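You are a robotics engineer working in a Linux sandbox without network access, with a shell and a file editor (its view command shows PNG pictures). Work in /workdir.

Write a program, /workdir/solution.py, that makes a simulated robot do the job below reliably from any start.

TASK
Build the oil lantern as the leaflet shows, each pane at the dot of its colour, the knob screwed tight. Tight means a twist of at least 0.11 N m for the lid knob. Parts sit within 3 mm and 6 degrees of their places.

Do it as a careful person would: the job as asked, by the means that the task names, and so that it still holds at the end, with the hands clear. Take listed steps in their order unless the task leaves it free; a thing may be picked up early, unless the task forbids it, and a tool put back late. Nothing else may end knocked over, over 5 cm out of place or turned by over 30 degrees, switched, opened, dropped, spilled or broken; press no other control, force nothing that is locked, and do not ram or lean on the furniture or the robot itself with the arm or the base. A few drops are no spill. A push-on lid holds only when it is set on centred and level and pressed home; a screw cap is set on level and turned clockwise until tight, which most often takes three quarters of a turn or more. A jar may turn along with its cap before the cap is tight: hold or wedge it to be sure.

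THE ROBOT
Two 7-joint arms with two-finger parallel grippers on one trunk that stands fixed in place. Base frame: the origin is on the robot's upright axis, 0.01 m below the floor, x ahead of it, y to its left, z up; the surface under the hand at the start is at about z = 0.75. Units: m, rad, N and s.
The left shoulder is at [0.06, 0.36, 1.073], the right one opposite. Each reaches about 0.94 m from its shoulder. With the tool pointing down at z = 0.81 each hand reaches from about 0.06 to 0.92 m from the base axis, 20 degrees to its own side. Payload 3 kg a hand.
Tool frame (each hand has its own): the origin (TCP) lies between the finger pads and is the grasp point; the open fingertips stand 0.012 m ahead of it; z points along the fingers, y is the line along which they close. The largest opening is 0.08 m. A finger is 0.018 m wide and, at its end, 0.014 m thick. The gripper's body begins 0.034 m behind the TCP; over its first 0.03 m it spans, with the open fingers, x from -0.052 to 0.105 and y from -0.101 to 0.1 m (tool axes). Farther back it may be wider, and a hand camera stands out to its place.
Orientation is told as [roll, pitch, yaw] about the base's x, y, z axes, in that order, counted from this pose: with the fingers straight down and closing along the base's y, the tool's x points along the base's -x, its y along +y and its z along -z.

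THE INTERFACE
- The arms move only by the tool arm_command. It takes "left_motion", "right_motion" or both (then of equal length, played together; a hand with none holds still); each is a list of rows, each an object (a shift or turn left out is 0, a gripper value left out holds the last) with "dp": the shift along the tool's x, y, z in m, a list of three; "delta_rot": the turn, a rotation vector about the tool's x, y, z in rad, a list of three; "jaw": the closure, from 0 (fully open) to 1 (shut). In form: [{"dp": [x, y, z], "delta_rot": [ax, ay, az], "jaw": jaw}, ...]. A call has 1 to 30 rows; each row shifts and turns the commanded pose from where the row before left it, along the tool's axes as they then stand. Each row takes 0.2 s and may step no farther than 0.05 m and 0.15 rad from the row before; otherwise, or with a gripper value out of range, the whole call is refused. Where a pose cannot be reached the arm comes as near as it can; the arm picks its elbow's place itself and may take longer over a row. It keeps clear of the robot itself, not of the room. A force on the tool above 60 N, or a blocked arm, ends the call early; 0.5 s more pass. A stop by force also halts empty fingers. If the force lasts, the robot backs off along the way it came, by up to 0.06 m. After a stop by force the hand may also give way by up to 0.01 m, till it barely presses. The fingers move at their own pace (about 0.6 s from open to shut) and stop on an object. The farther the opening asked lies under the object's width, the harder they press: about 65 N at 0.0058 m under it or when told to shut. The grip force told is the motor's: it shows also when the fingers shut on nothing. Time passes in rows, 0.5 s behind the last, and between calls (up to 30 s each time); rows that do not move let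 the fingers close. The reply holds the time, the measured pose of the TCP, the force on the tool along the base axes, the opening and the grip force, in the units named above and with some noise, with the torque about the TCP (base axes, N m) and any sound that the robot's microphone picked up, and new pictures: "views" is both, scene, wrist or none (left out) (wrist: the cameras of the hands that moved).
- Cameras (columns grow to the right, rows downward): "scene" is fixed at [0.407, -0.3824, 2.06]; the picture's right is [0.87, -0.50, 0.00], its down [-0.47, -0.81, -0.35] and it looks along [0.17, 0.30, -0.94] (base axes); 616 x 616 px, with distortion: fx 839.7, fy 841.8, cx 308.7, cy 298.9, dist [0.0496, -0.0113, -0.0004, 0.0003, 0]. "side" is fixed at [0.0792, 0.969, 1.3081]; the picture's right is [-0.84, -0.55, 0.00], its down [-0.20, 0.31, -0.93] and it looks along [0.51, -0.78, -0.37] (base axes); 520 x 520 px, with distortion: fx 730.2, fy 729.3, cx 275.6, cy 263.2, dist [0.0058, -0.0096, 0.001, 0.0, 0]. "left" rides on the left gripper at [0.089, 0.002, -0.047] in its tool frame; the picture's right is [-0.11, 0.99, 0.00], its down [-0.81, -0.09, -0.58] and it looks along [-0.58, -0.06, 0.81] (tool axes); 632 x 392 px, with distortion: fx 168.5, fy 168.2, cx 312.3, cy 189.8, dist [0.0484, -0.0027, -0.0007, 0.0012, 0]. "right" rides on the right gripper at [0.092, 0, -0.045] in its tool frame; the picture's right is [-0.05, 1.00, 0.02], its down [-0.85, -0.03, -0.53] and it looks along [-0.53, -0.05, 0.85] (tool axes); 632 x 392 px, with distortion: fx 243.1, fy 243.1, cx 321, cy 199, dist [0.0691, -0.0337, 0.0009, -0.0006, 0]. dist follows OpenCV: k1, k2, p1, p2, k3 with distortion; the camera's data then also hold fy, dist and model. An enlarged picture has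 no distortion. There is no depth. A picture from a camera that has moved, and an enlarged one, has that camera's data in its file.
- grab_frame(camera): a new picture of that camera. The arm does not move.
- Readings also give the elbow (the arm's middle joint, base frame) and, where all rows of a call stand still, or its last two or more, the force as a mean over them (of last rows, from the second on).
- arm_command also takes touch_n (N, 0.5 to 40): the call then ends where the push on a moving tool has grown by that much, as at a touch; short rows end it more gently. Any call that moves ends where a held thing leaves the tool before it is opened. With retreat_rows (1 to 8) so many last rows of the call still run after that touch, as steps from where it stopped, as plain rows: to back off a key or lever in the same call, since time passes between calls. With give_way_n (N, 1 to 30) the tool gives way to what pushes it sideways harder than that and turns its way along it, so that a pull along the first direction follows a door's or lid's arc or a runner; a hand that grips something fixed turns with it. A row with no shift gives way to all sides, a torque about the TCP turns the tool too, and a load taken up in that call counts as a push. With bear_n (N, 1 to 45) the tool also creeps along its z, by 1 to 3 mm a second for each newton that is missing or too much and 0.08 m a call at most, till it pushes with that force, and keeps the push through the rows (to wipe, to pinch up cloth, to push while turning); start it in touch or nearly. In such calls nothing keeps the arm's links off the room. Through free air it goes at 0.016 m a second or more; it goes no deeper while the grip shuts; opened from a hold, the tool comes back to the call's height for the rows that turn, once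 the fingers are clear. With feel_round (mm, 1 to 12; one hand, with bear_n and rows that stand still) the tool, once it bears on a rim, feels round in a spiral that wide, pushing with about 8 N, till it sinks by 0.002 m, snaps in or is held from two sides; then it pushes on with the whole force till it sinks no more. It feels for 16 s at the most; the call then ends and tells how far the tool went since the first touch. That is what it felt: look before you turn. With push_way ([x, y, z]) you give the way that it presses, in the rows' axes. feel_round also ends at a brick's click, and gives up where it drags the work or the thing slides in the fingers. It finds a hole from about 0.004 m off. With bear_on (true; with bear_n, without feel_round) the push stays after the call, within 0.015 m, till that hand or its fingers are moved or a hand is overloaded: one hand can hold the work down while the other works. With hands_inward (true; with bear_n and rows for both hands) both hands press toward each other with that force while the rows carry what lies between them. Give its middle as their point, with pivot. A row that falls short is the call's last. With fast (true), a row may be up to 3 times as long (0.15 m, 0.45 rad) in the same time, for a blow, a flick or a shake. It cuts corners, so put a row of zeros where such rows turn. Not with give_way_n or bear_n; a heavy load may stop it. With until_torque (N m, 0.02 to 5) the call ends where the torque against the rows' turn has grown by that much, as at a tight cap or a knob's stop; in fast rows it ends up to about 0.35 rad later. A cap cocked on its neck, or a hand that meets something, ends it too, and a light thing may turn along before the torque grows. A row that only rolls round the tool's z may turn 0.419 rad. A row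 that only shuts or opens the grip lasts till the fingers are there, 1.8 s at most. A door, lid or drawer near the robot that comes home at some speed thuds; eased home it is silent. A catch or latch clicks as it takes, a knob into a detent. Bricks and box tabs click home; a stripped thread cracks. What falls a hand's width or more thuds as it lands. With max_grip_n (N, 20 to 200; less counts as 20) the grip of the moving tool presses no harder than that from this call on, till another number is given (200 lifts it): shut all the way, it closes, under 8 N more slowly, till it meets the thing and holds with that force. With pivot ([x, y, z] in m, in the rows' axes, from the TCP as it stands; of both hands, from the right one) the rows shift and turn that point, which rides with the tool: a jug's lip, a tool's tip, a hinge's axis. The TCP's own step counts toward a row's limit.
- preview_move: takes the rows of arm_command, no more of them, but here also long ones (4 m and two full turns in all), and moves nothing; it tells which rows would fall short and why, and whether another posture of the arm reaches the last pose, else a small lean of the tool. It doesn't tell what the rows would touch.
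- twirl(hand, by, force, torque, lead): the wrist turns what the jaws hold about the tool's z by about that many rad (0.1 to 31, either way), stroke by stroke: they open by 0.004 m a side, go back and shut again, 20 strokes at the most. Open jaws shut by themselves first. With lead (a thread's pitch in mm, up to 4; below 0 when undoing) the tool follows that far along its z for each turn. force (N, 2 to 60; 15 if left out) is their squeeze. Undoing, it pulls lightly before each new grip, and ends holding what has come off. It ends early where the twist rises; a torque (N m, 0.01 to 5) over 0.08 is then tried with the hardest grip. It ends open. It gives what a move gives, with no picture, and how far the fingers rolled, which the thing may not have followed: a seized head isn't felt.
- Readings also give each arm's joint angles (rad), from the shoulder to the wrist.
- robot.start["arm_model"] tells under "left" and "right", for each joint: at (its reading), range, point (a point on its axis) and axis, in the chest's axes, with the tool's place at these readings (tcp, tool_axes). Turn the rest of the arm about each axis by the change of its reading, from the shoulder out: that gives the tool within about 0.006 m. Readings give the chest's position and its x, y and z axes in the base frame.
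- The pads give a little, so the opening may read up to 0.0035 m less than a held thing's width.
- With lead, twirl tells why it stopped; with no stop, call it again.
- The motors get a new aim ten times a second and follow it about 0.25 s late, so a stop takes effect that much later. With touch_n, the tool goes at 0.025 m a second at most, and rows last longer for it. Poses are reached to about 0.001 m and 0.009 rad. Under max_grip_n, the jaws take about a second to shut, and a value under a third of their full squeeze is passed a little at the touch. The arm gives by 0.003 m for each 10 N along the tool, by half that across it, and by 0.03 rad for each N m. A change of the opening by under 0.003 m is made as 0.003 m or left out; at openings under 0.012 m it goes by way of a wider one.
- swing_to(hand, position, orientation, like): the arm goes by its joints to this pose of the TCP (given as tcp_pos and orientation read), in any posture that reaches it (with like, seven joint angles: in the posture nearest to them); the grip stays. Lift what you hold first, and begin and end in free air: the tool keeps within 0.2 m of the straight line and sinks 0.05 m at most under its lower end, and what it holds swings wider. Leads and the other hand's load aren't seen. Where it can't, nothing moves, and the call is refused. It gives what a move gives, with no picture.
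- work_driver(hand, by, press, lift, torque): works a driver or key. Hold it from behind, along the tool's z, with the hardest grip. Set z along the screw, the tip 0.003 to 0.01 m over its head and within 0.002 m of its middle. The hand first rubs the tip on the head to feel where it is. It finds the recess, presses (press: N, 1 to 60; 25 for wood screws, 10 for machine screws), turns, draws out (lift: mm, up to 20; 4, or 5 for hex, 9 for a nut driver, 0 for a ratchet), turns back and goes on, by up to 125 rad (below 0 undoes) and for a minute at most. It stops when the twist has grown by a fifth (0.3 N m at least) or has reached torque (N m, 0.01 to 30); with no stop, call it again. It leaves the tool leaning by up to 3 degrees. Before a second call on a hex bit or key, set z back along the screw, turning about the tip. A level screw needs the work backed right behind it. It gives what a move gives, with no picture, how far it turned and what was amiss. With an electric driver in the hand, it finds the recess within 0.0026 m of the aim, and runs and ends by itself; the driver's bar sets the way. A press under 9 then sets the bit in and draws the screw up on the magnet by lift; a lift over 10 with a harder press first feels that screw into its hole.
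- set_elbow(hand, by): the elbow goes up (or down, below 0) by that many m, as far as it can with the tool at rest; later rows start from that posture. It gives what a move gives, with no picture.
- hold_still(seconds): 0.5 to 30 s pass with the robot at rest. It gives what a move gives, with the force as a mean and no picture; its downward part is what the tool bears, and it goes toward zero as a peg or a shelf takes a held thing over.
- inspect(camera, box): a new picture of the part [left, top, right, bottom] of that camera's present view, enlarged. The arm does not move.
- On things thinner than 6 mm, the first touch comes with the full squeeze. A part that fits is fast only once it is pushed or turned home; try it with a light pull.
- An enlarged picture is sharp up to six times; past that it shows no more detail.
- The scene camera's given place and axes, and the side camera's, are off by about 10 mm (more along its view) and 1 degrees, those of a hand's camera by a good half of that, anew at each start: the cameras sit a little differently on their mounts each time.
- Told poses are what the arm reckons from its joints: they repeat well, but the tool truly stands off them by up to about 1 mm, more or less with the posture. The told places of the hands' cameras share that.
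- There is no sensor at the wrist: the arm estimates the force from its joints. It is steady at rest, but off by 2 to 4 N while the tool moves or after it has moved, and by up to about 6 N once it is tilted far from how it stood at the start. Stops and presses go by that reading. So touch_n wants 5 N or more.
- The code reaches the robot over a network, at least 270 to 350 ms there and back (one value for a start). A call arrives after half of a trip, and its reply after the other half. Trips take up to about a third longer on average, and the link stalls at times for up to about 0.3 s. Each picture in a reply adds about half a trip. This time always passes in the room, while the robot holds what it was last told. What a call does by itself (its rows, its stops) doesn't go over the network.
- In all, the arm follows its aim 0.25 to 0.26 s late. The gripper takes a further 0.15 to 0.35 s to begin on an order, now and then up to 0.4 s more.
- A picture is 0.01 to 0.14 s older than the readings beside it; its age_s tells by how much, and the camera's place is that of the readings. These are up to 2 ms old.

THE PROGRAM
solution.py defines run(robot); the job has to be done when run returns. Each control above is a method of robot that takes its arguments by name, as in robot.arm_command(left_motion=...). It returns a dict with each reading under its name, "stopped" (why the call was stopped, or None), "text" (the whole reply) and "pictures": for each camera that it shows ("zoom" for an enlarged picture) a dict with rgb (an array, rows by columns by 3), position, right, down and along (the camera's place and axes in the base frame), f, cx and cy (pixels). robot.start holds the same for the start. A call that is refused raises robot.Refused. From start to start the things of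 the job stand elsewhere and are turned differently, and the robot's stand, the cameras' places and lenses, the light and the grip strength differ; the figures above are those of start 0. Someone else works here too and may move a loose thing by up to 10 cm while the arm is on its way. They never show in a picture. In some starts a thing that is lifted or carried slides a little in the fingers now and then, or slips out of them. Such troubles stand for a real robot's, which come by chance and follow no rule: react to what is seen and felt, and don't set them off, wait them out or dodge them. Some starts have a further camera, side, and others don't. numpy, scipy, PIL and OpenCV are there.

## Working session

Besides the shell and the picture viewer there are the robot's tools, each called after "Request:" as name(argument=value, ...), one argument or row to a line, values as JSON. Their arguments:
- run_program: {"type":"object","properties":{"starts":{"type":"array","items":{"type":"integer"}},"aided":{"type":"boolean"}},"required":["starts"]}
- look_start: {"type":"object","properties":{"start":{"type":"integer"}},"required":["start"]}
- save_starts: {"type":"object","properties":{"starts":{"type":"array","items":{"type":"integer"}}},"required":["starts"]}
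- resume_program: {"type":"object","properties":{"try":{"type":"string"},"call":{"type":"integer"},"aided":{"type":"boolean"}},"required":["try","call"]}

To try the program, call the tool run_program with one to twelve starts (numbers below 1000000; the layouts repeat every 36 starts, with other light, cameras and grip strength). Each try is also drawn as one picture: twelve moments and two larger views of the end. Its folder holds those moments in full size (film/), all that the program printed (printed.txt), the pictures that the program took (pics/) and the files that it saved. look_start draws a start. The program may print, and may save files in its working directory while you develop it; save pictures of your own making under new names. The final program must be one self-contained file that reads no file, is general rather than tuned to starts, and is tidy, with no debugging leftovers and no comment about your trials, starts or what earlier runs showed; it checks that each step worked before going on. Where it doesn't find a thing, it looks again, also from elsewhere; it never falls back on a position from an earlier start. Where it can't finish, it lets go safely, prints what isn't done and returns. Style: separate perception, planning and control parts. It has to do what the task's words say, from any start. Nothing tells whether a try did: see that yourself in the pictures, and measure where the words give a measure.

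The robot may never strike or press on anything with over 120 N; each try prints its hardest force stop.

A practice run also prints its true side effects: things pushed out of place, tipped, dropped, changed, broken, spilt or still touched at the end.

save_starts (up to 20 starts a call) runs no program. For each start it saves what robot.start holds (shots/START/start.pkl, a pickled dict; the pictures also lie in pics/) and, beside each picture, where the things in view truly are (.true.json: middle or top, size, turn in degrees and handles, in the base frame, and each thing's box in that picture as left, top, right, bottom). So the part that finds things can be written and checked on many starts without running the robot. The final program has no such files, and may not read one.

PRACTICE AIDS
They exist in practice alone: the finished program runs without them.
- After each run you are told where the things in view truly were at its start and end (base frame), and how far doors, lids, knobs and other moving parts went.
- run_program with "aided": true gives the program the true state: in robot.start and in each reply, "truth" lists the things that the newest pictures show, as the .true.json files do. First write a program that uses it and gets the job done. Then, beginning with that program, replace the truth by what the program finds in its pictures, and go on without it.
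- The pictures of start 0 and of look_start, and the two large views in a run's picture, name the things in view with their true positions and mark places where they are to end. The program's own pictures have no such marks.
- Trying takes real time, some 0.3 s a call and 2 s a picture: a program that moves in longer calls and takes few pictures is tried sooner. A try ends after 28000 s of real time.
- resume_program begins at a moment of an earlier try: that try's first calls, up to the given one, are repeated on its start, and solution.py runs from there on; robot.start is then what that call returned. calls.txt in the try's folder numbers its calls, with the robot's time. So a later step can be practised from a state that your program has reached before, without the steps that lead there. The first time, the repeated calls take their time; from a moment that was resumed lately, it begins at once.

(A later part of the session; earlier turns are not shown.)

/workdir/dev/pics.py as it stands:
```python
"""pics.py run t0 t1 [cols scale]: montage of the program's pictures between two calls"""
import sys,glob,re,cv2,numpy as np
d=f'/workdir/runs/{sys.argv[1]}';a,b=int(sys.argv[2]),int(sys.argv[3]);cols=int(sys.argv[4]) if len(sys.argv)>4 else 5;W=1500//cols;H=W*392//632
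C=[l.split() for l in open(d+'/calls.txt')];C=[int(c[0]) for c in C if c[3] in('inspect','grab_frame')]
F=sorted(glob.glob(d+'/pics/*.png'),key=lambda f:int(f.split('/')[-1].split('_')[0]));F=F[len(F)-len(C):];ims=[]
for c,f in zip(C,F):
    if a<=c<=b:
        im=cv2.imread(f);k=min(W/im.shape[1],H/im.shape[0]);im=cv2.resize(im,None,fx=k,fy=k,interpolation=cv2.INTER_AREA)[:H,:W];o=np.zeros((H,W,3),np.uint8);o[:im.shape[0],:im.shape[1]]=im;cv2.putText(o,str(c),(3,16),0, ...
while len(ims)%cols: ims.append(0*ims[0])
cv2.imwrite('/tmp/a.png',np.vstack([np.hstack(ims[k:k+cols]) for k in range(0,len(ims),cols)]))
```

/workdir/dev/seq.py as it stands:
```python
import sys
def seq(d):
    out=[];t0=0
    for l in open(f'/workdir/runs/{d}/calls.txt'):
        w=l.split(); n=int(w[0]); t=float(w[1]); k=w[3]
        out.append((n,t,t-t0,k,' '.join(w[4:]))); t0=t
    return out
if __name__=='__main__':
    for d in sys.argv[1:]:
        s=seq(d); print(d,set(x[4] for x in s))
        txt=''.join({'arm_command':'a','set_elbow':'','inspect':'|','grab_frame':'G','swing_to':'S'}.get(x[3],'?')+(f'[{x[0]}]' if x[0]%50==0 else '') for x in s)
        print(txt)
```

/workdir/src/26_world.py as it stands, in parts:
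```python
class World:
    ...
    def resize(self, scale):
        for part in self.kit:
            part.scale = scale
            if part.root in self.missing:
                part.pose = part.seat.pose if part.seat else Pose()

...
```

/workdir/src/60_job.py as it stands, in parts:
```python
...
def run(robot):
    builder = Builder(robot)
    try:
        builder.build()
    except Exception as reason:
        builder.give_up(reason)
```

View /tmp/end.png

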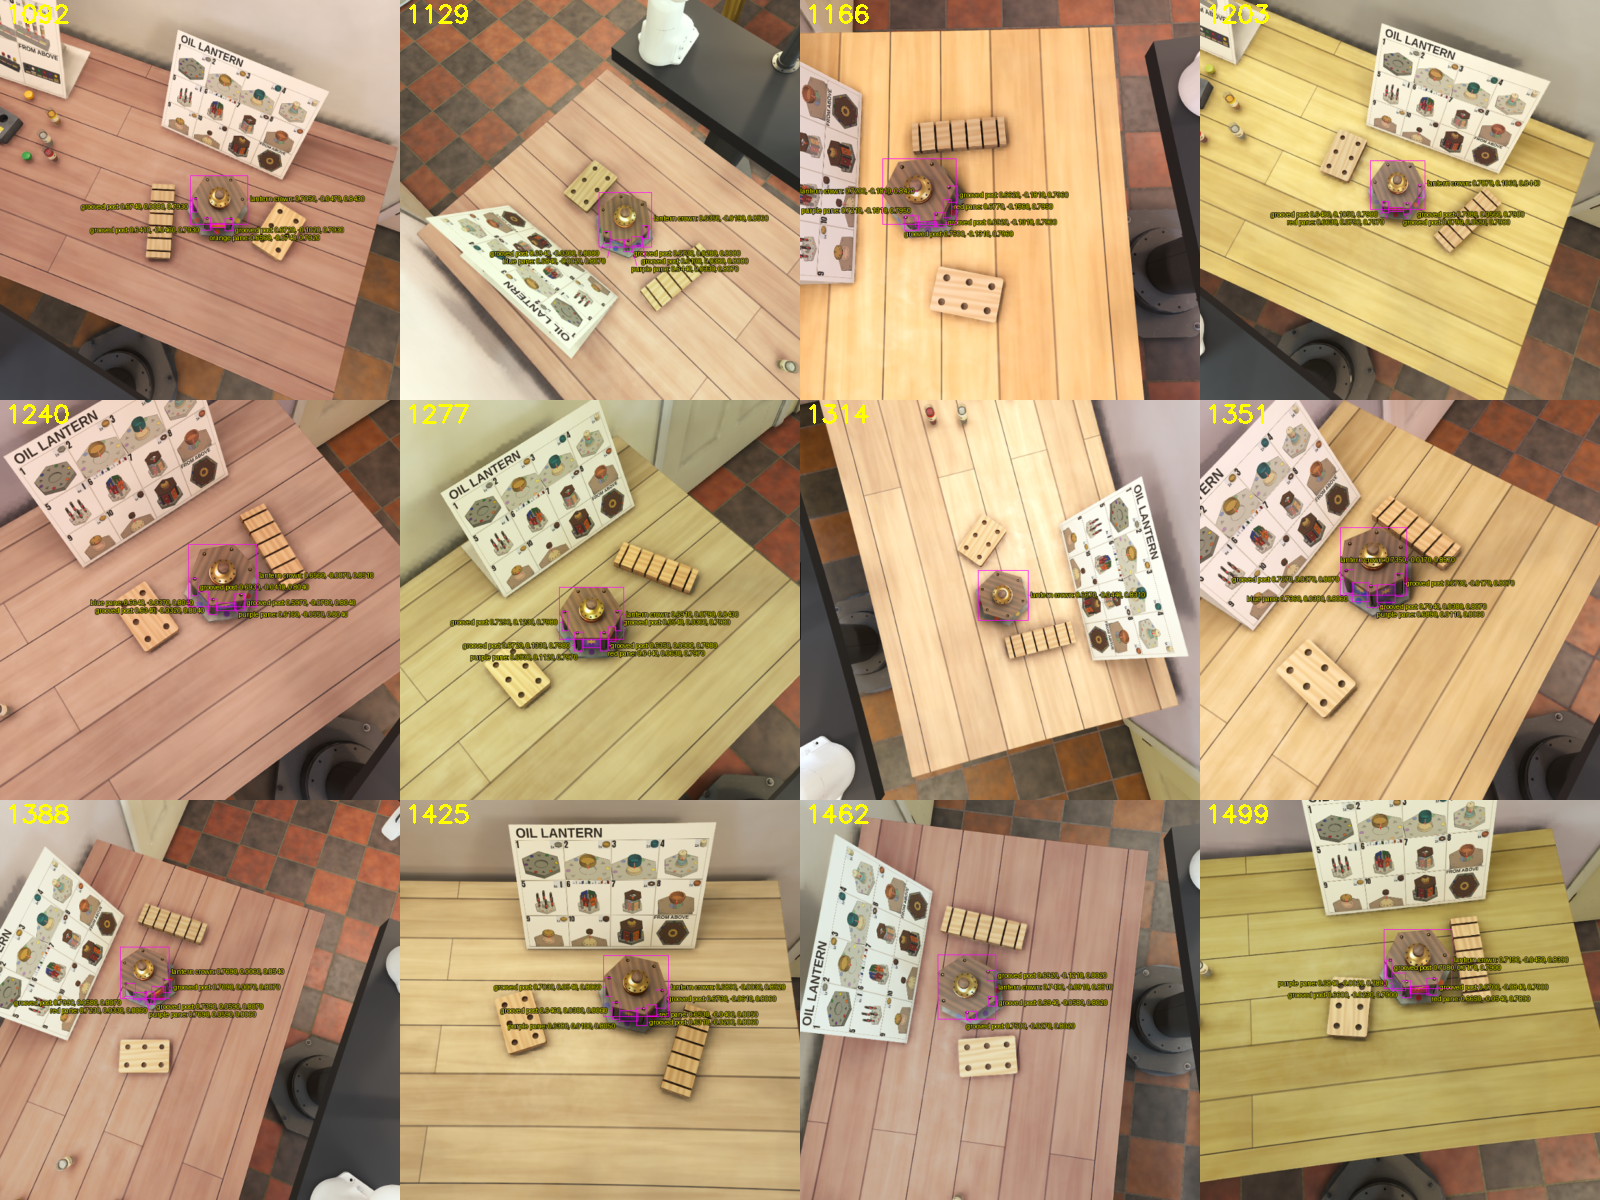

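View /tmp/panes.png

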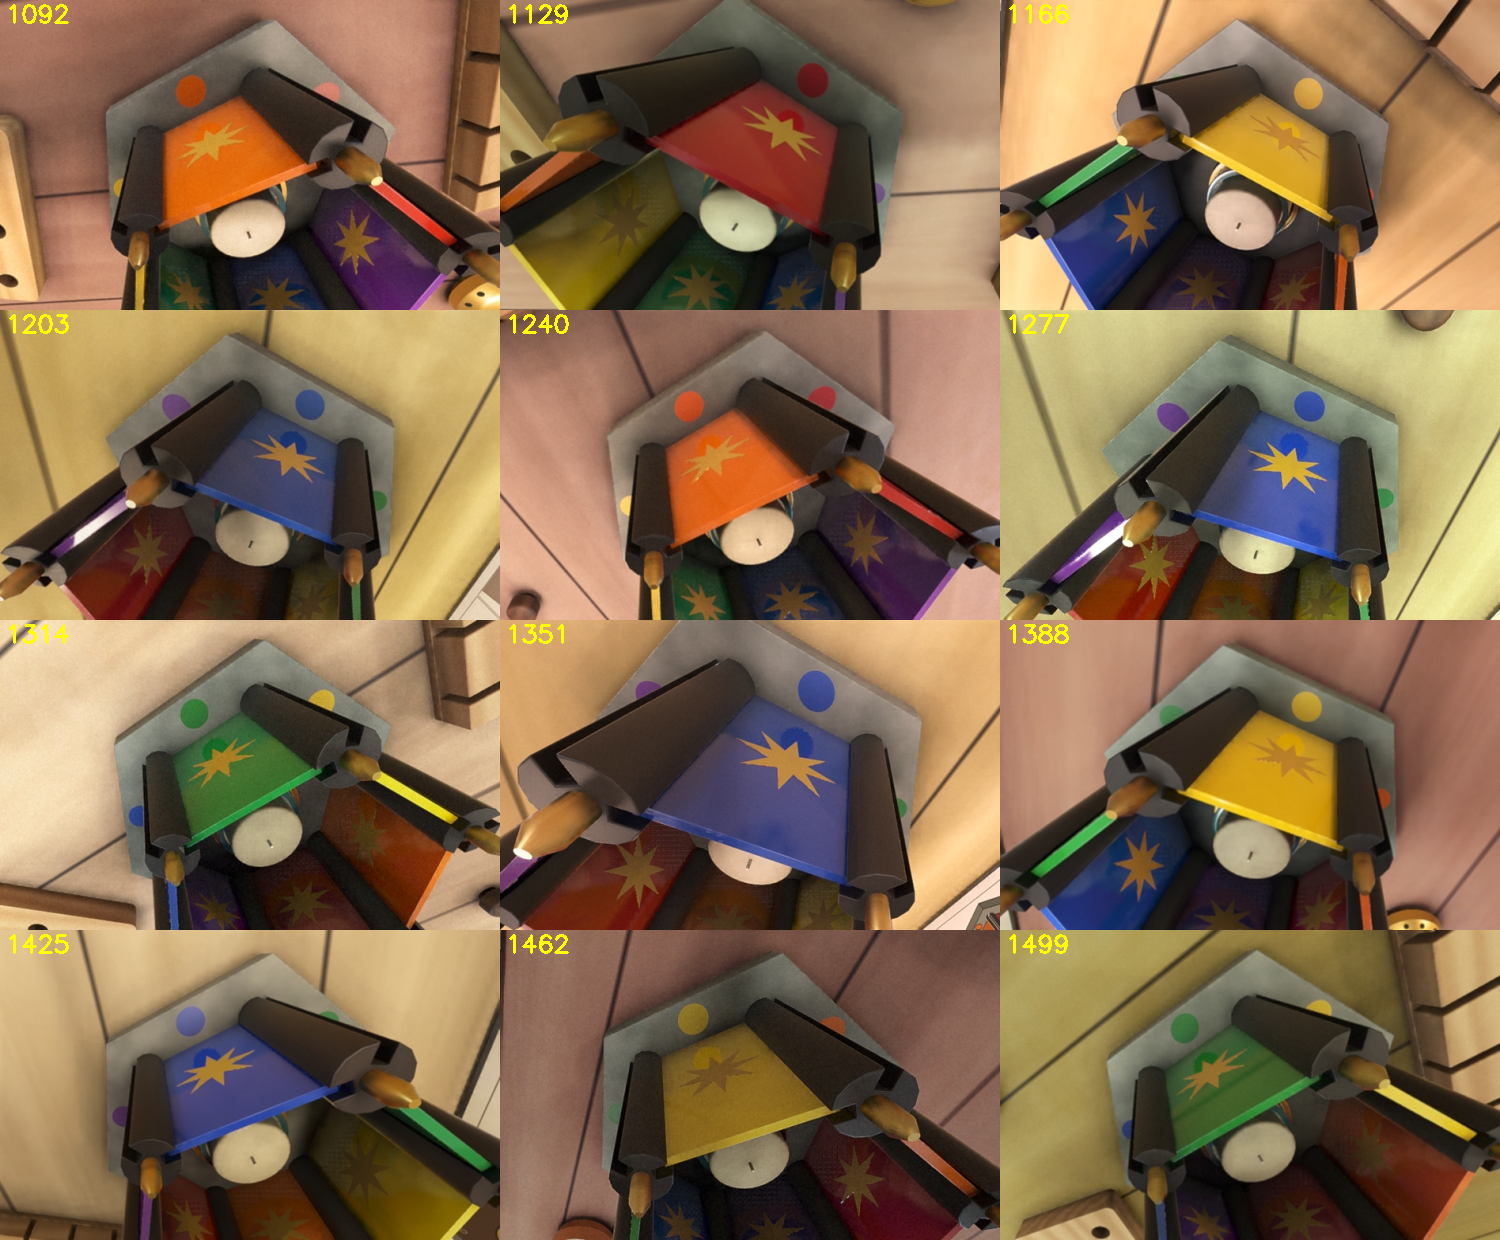

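View /tmp/tops.png

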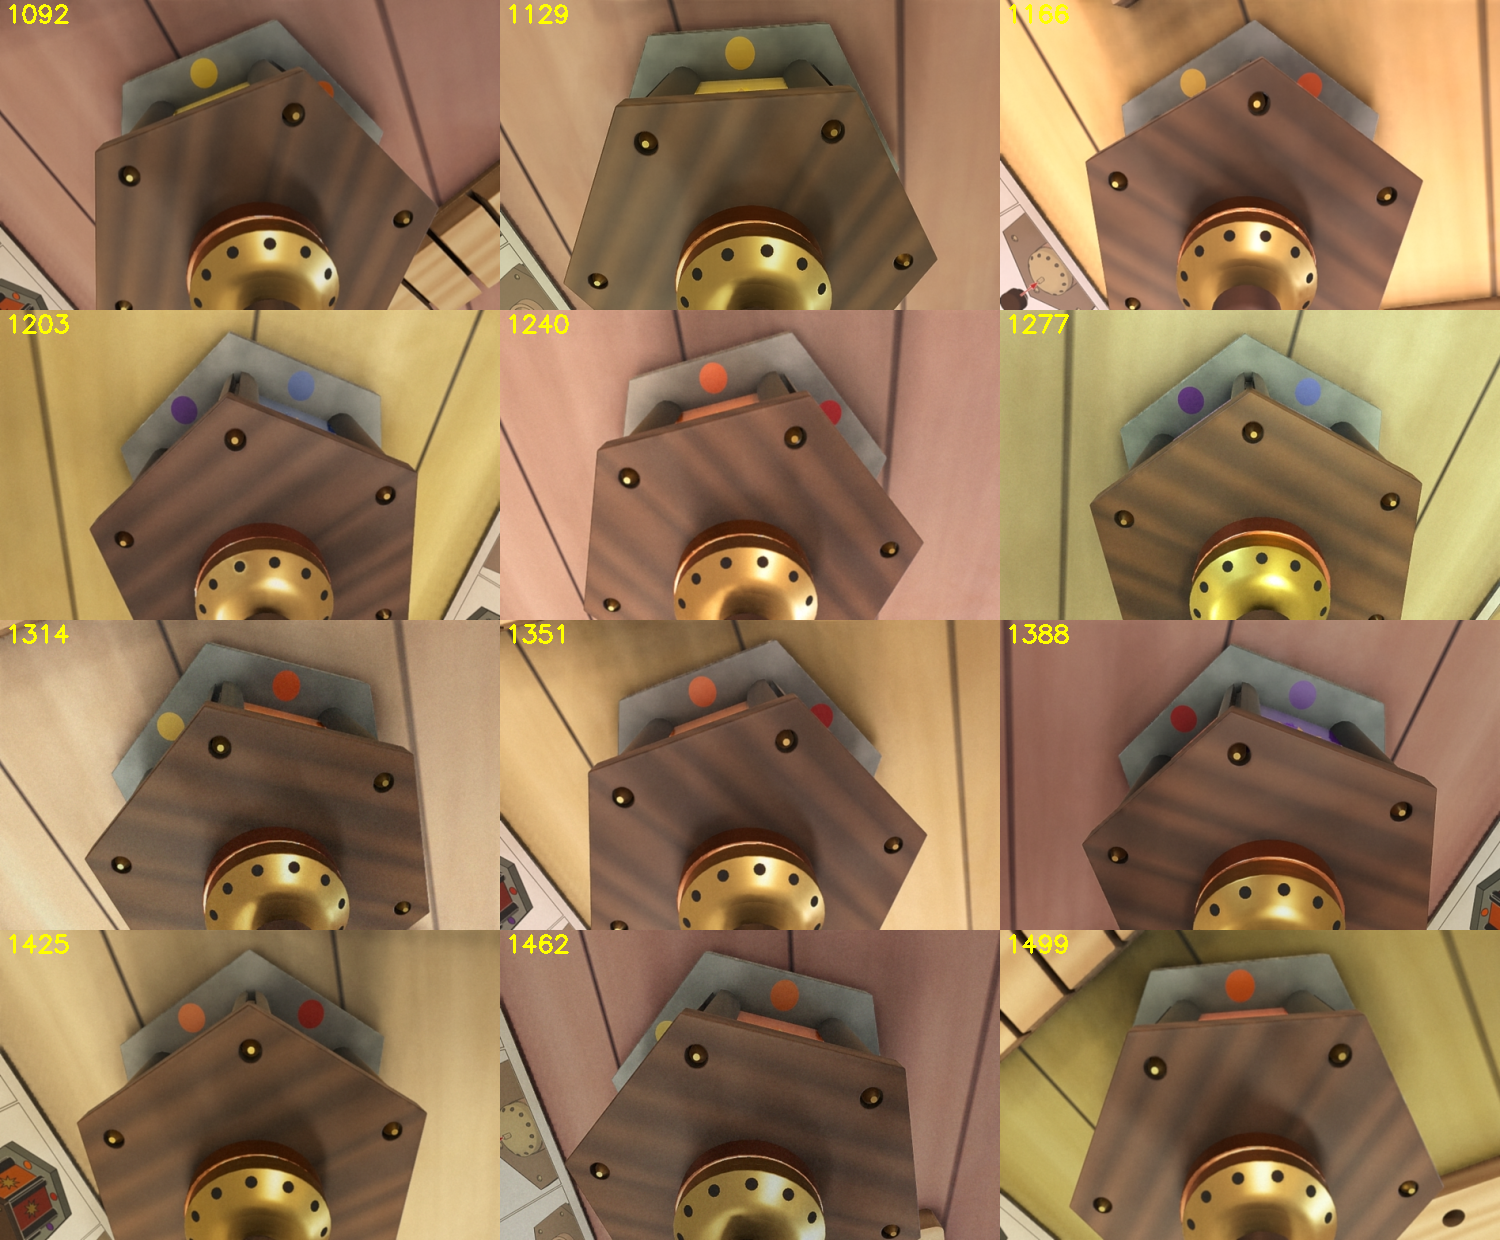

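```bash
cd /workdir/dev; python - <<'F'
import subprocess,cv2,numpy as np
from seq import seq
I=[]
for r,a,b in (('1166',262,283),('1166',595,616),('1314',559,579),('1351',276,296),('1388',478,503),('1462',108,129)):
    subprocess.run(['python','pics.py','064_start'+r,str(a),str(b),'10'])
    im=cv2.imread('/tmp/a.png');I.append(im)
    print(r,' '.join(f"{x[0]}:{x[3][0]}{x[2]:.1f}" for x in seq('064_start'+r) if a<=x[0]<=b))
import glob
rows=[]
for r,a in (('1166',265),('1166',597),('1314',561),('1351',279),('1388',482),('1462',110)):
    n='064_start'+r;C=[x[0] for x in seq(n) if x[3] in('inspect','grab_frame')]
    F=sorted(glob.glob(f'/workdir/runs/{n}/pics/*.png'),key=lambda f:int(f.split('/')[-1].split('_')[0]));F=dict(zip(C,F[len(F)-len(C):]))
    row=[]
    for c in [c for c in C if c>=a][:6]:
        im=cv2.resize(cv2.imread(F[c]),(280,174),interpolation=cv2.INTER_AREA);cv2.putText(im,f'{r}:{c}',(3,16),0,.55,(0,255,255),2);row.append(im)
    rows.append(np.hstack(row))
cv2.imwrite('/tmp/a.png',np.vstack(rows))
F
python seq.py 064_start1388 064_start1314 | cut -c1-1000
```

```text
1166 262:a2.8 263:a1.4 264:a1.4 265:a1.5 266:a4.7 267:i0.3 268:a4.4 269:i0.3 270:a4.4 271:i0.5 272:a36.9 273:a1.5 274:i0.4 275:a4.9 276:i0.3 277:a4.8 278:i0.3 279:a10.2 280:a2.6 281:s1.2 282:i0.4 283:i0.6
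1166 595:a5.5 596:s1.4 597:i0.3 598:a5.1 599:i0.3 600:a7.0 601:i0.3 602:a4.4 603:i0.3 604:a4.4 605:i0.3 606:a37.0 607:a1.0 608:i0.3 609:a4.4 610:i0.4 611:a4.4 612:i0.3 613:a4.1 614:i0.3 615:a5.1 616:i0.3
1314 559:a6.6 560:a6.1 561:i0.3 562:a5.6 563:i0.3 564:a4.6 565:i0.3 566:a4.5 567:i0.3 568:a4.1 569:i0.3 570:a16.2 571:i0.4 572:a4.4 573:i0.3 574:a4.6 575:i0.3 576:a5.9 577:i0.3 578:a5.5 579:i0.4
1351 276:a3.1 277:a1.4 278:a1.7 279:a1.6 280:a5.3 281:i0.4 282:a4.5 283:i0.4 284:a4.5 285:i0.4 286:a36.8 287:i0.4 288:a4.9 289:i0.4 290:a4.9 291:i0.3 292:a12.4 293:i0.4 294:a3.2 295:i0.4 296:a1.4
1388 478:a1.2 479:a1.5 480:a1.7 481:i0.3 482:i0.8 483:a6.5 484:i0.4 485:i0.9 486:a3.4 487:i0.4 488:a1.3 489:a2.3 490:a1.6 491:a1.7 492:a3.5 493:i0.4 494:a4.1 495:i0.5 496:a4.1 497:i0.4 498:a10.0 499:i0.4 500:i0.8 501:a3.5 502:i0.3 503:a1.4
1462 108:i1.0 109:a5.9 110:i0.3 111:a5.8 112:i0.4 113:a4.9 114:i0.4 115:a4.4 116:i0.4 117:a4.5 118:i0.4 119:a27.0 120:a1.1 121:i0.4 122:a4.5 123:i0.3 124:a4.4 125:i0.4 126:a5.5 127:i0.4 128:a5.7 129:i0.4
064_start1388 {''}
aaG|a|a|a|aa|aa|a|a|a|a|aa|a|a|a|a|aa|aa[50]|aa|a|aG||||||||||||||||||GaGaaGa||a||a||a||aa[100]|a|aaaaaa|a|aaaaaaaaa|a|a|aaaaa||a||aaaaaaaaa||a|[150]a|aaaaaaa|||a|||aaaaa||a|a|aaaaa|||a|||aaaaa|||aaa[200]aa||a||a||a|aaaaa||a||aaaaaaa||aaaa||a||a|aaaaa[250]||a||aaa||aaaaa||aa||a||a|aaaaaaa||a||aaa||aaaa|[300]|aaa||aaaaaaaa||a||a||a|aaaaa||a||aaa||aaa||aaaa[350]a||aa||a||a|aaaaa||a||aaaaa||aaa||aaa||aaaaaaa||a|[400]|a||a|aaaaaa||a||aaa||aaaaaaa||aa||a|aaaaa||a||a[450]aaaaaaa||a||a|aaaaa||a||aaaaaa||a||a|aaaaa|a|a|a||[500]a|aaaaa||a||aaaaaa|||a||a||a|aaaaaa||a||aaaaaaaaaa[550]||aaaa||a|aaaaa||a||aaaaaaaaaa||aaa||a|aaaaa||a||a[600]aaaa||aaaaaaa||a||a|aaaaa||a||aaaaaaaa||aaa|a|aa[650]aaaaa||a||aaa||aaa||aaaaa||a|a|aaaaa|||a|||aaaaaaa[700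]||a|a|aaaaa|||a|||aaaaaaa||a|a|aaaaa|||a|||aaaaaaa[750]aa|||a|||aaaaaaaaaa||aaaaaaaaaa||aaaaaaaaaa||aaaaa[800]aaaaa||aaaaaaaaaaa||aaaaaaaaaaa||aaaaaaaaaaa||aaaa[850]aaaaaaaaaaaaaaaaaaaaaaaaaaaaaaaaaaaaaaaaaaaaaaaaa|[900]|aaaaaaaaaaaaaaaaaaaaaaaaaaaaaaaaaaaa
064_start1314 {''}
aaG|a|a|a|aa|aa|aa|a|a|a|aa|a|a|a|a|aa|a[50]a|aa|a|aG||||||||||||||||||||||||||GaGaaGa||[100]a||a||a||a|a|aaaaa|a|aaaaaa|a|a|aaaaaaa||a||aaaa[150]aaa||aa|a|aaaaaa|||a|||aaaaaaa||a|a|aaaaaa|||a|[200]||aaaaaaa||aaaa||a||a|aaaaaaa||a||aaaaaaa||a||a||[250]a|aaaaa||a||aaa||aaaaa||aa||a||a|aaaaa||a||aaaaa[300]aa||a||a||a|aaaaa||a||aaaaa||aa||a||a|aaaaaaaa||[350]a||aaaaa||a||a||a|aaaaa||a||aaa||aaaaa||aa||a|aa[400]aaaaa||a||aaaaaa||a||a|aaaaa||a||aaaaaaaaa||a||a|a[450]aaaa||a||aaaaaa||a||a|aaaaa||a||aaaaaa||a||a|aaaaa[500]||a||aaaaaa||a||a|aaaaaa||a||aaaaaa||a|a|aaaaa||a|[550]|aaaaa||aa|a|a|a|a|a|a|a|a|a|aaaaa|||a|||aaaaa||[600]aaaa|a|aaaaa|||a|||aaaaaa||a|a|aaaaa|||a|||aaaaa||[650]|a|||aaaaaaaaaaaa||aaaaaaaaaa||aaaaaaaaaaaa||aaaa[700]aaaaaaa||aaaaaaaaaa||aaaaaaaaaaaa||aaaaaaaaaa||aaa[750]aaaaaaaaaaaaaaaaaaaaaaaaaaaaaaaaaaaaaaaaaaaaaaaaaa[800]a|||aaaaaa|||a
```

View /tmp/a.png

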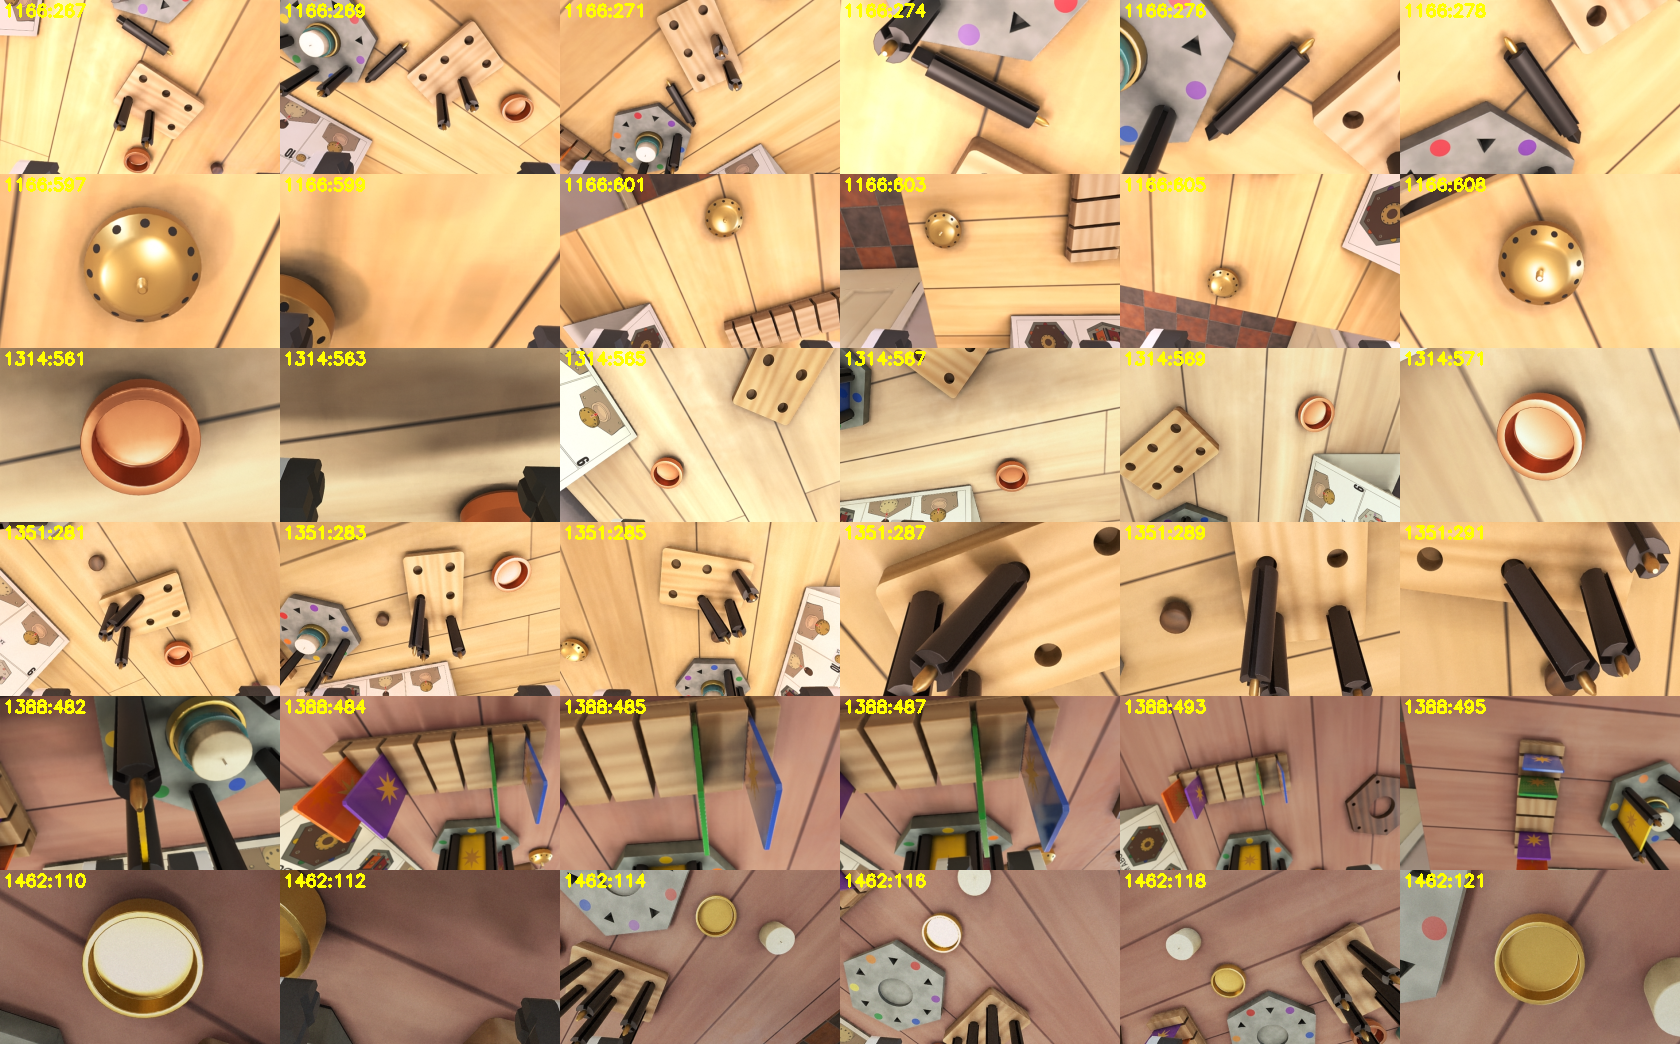

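```bash
cd /workdir; cmp solution.py runs/064_start1499/solution.py && echo "identical to the tested file"; grep -n "^import\|^from\|print(" solution.py
```

```text
identical to the tested file
10:import itertools
11:from collections import namedtuple
12:from contextlib import contextmanager, suppress
13:from functools import lru_cache
15:import cv2
16:import numpy as np
17:from scipy.optimize import least_squares, linear_sum_assignment
18:from scipy.spatial.transform import Rotation
2034:        print(f"The lantern is built; the knob took a twist of {self.twist:.2f} N m.")
2289:        print(f"Stopped: {reason}. Not done: {', '.join(left) if self.steps else 'all of the job'}.")
```

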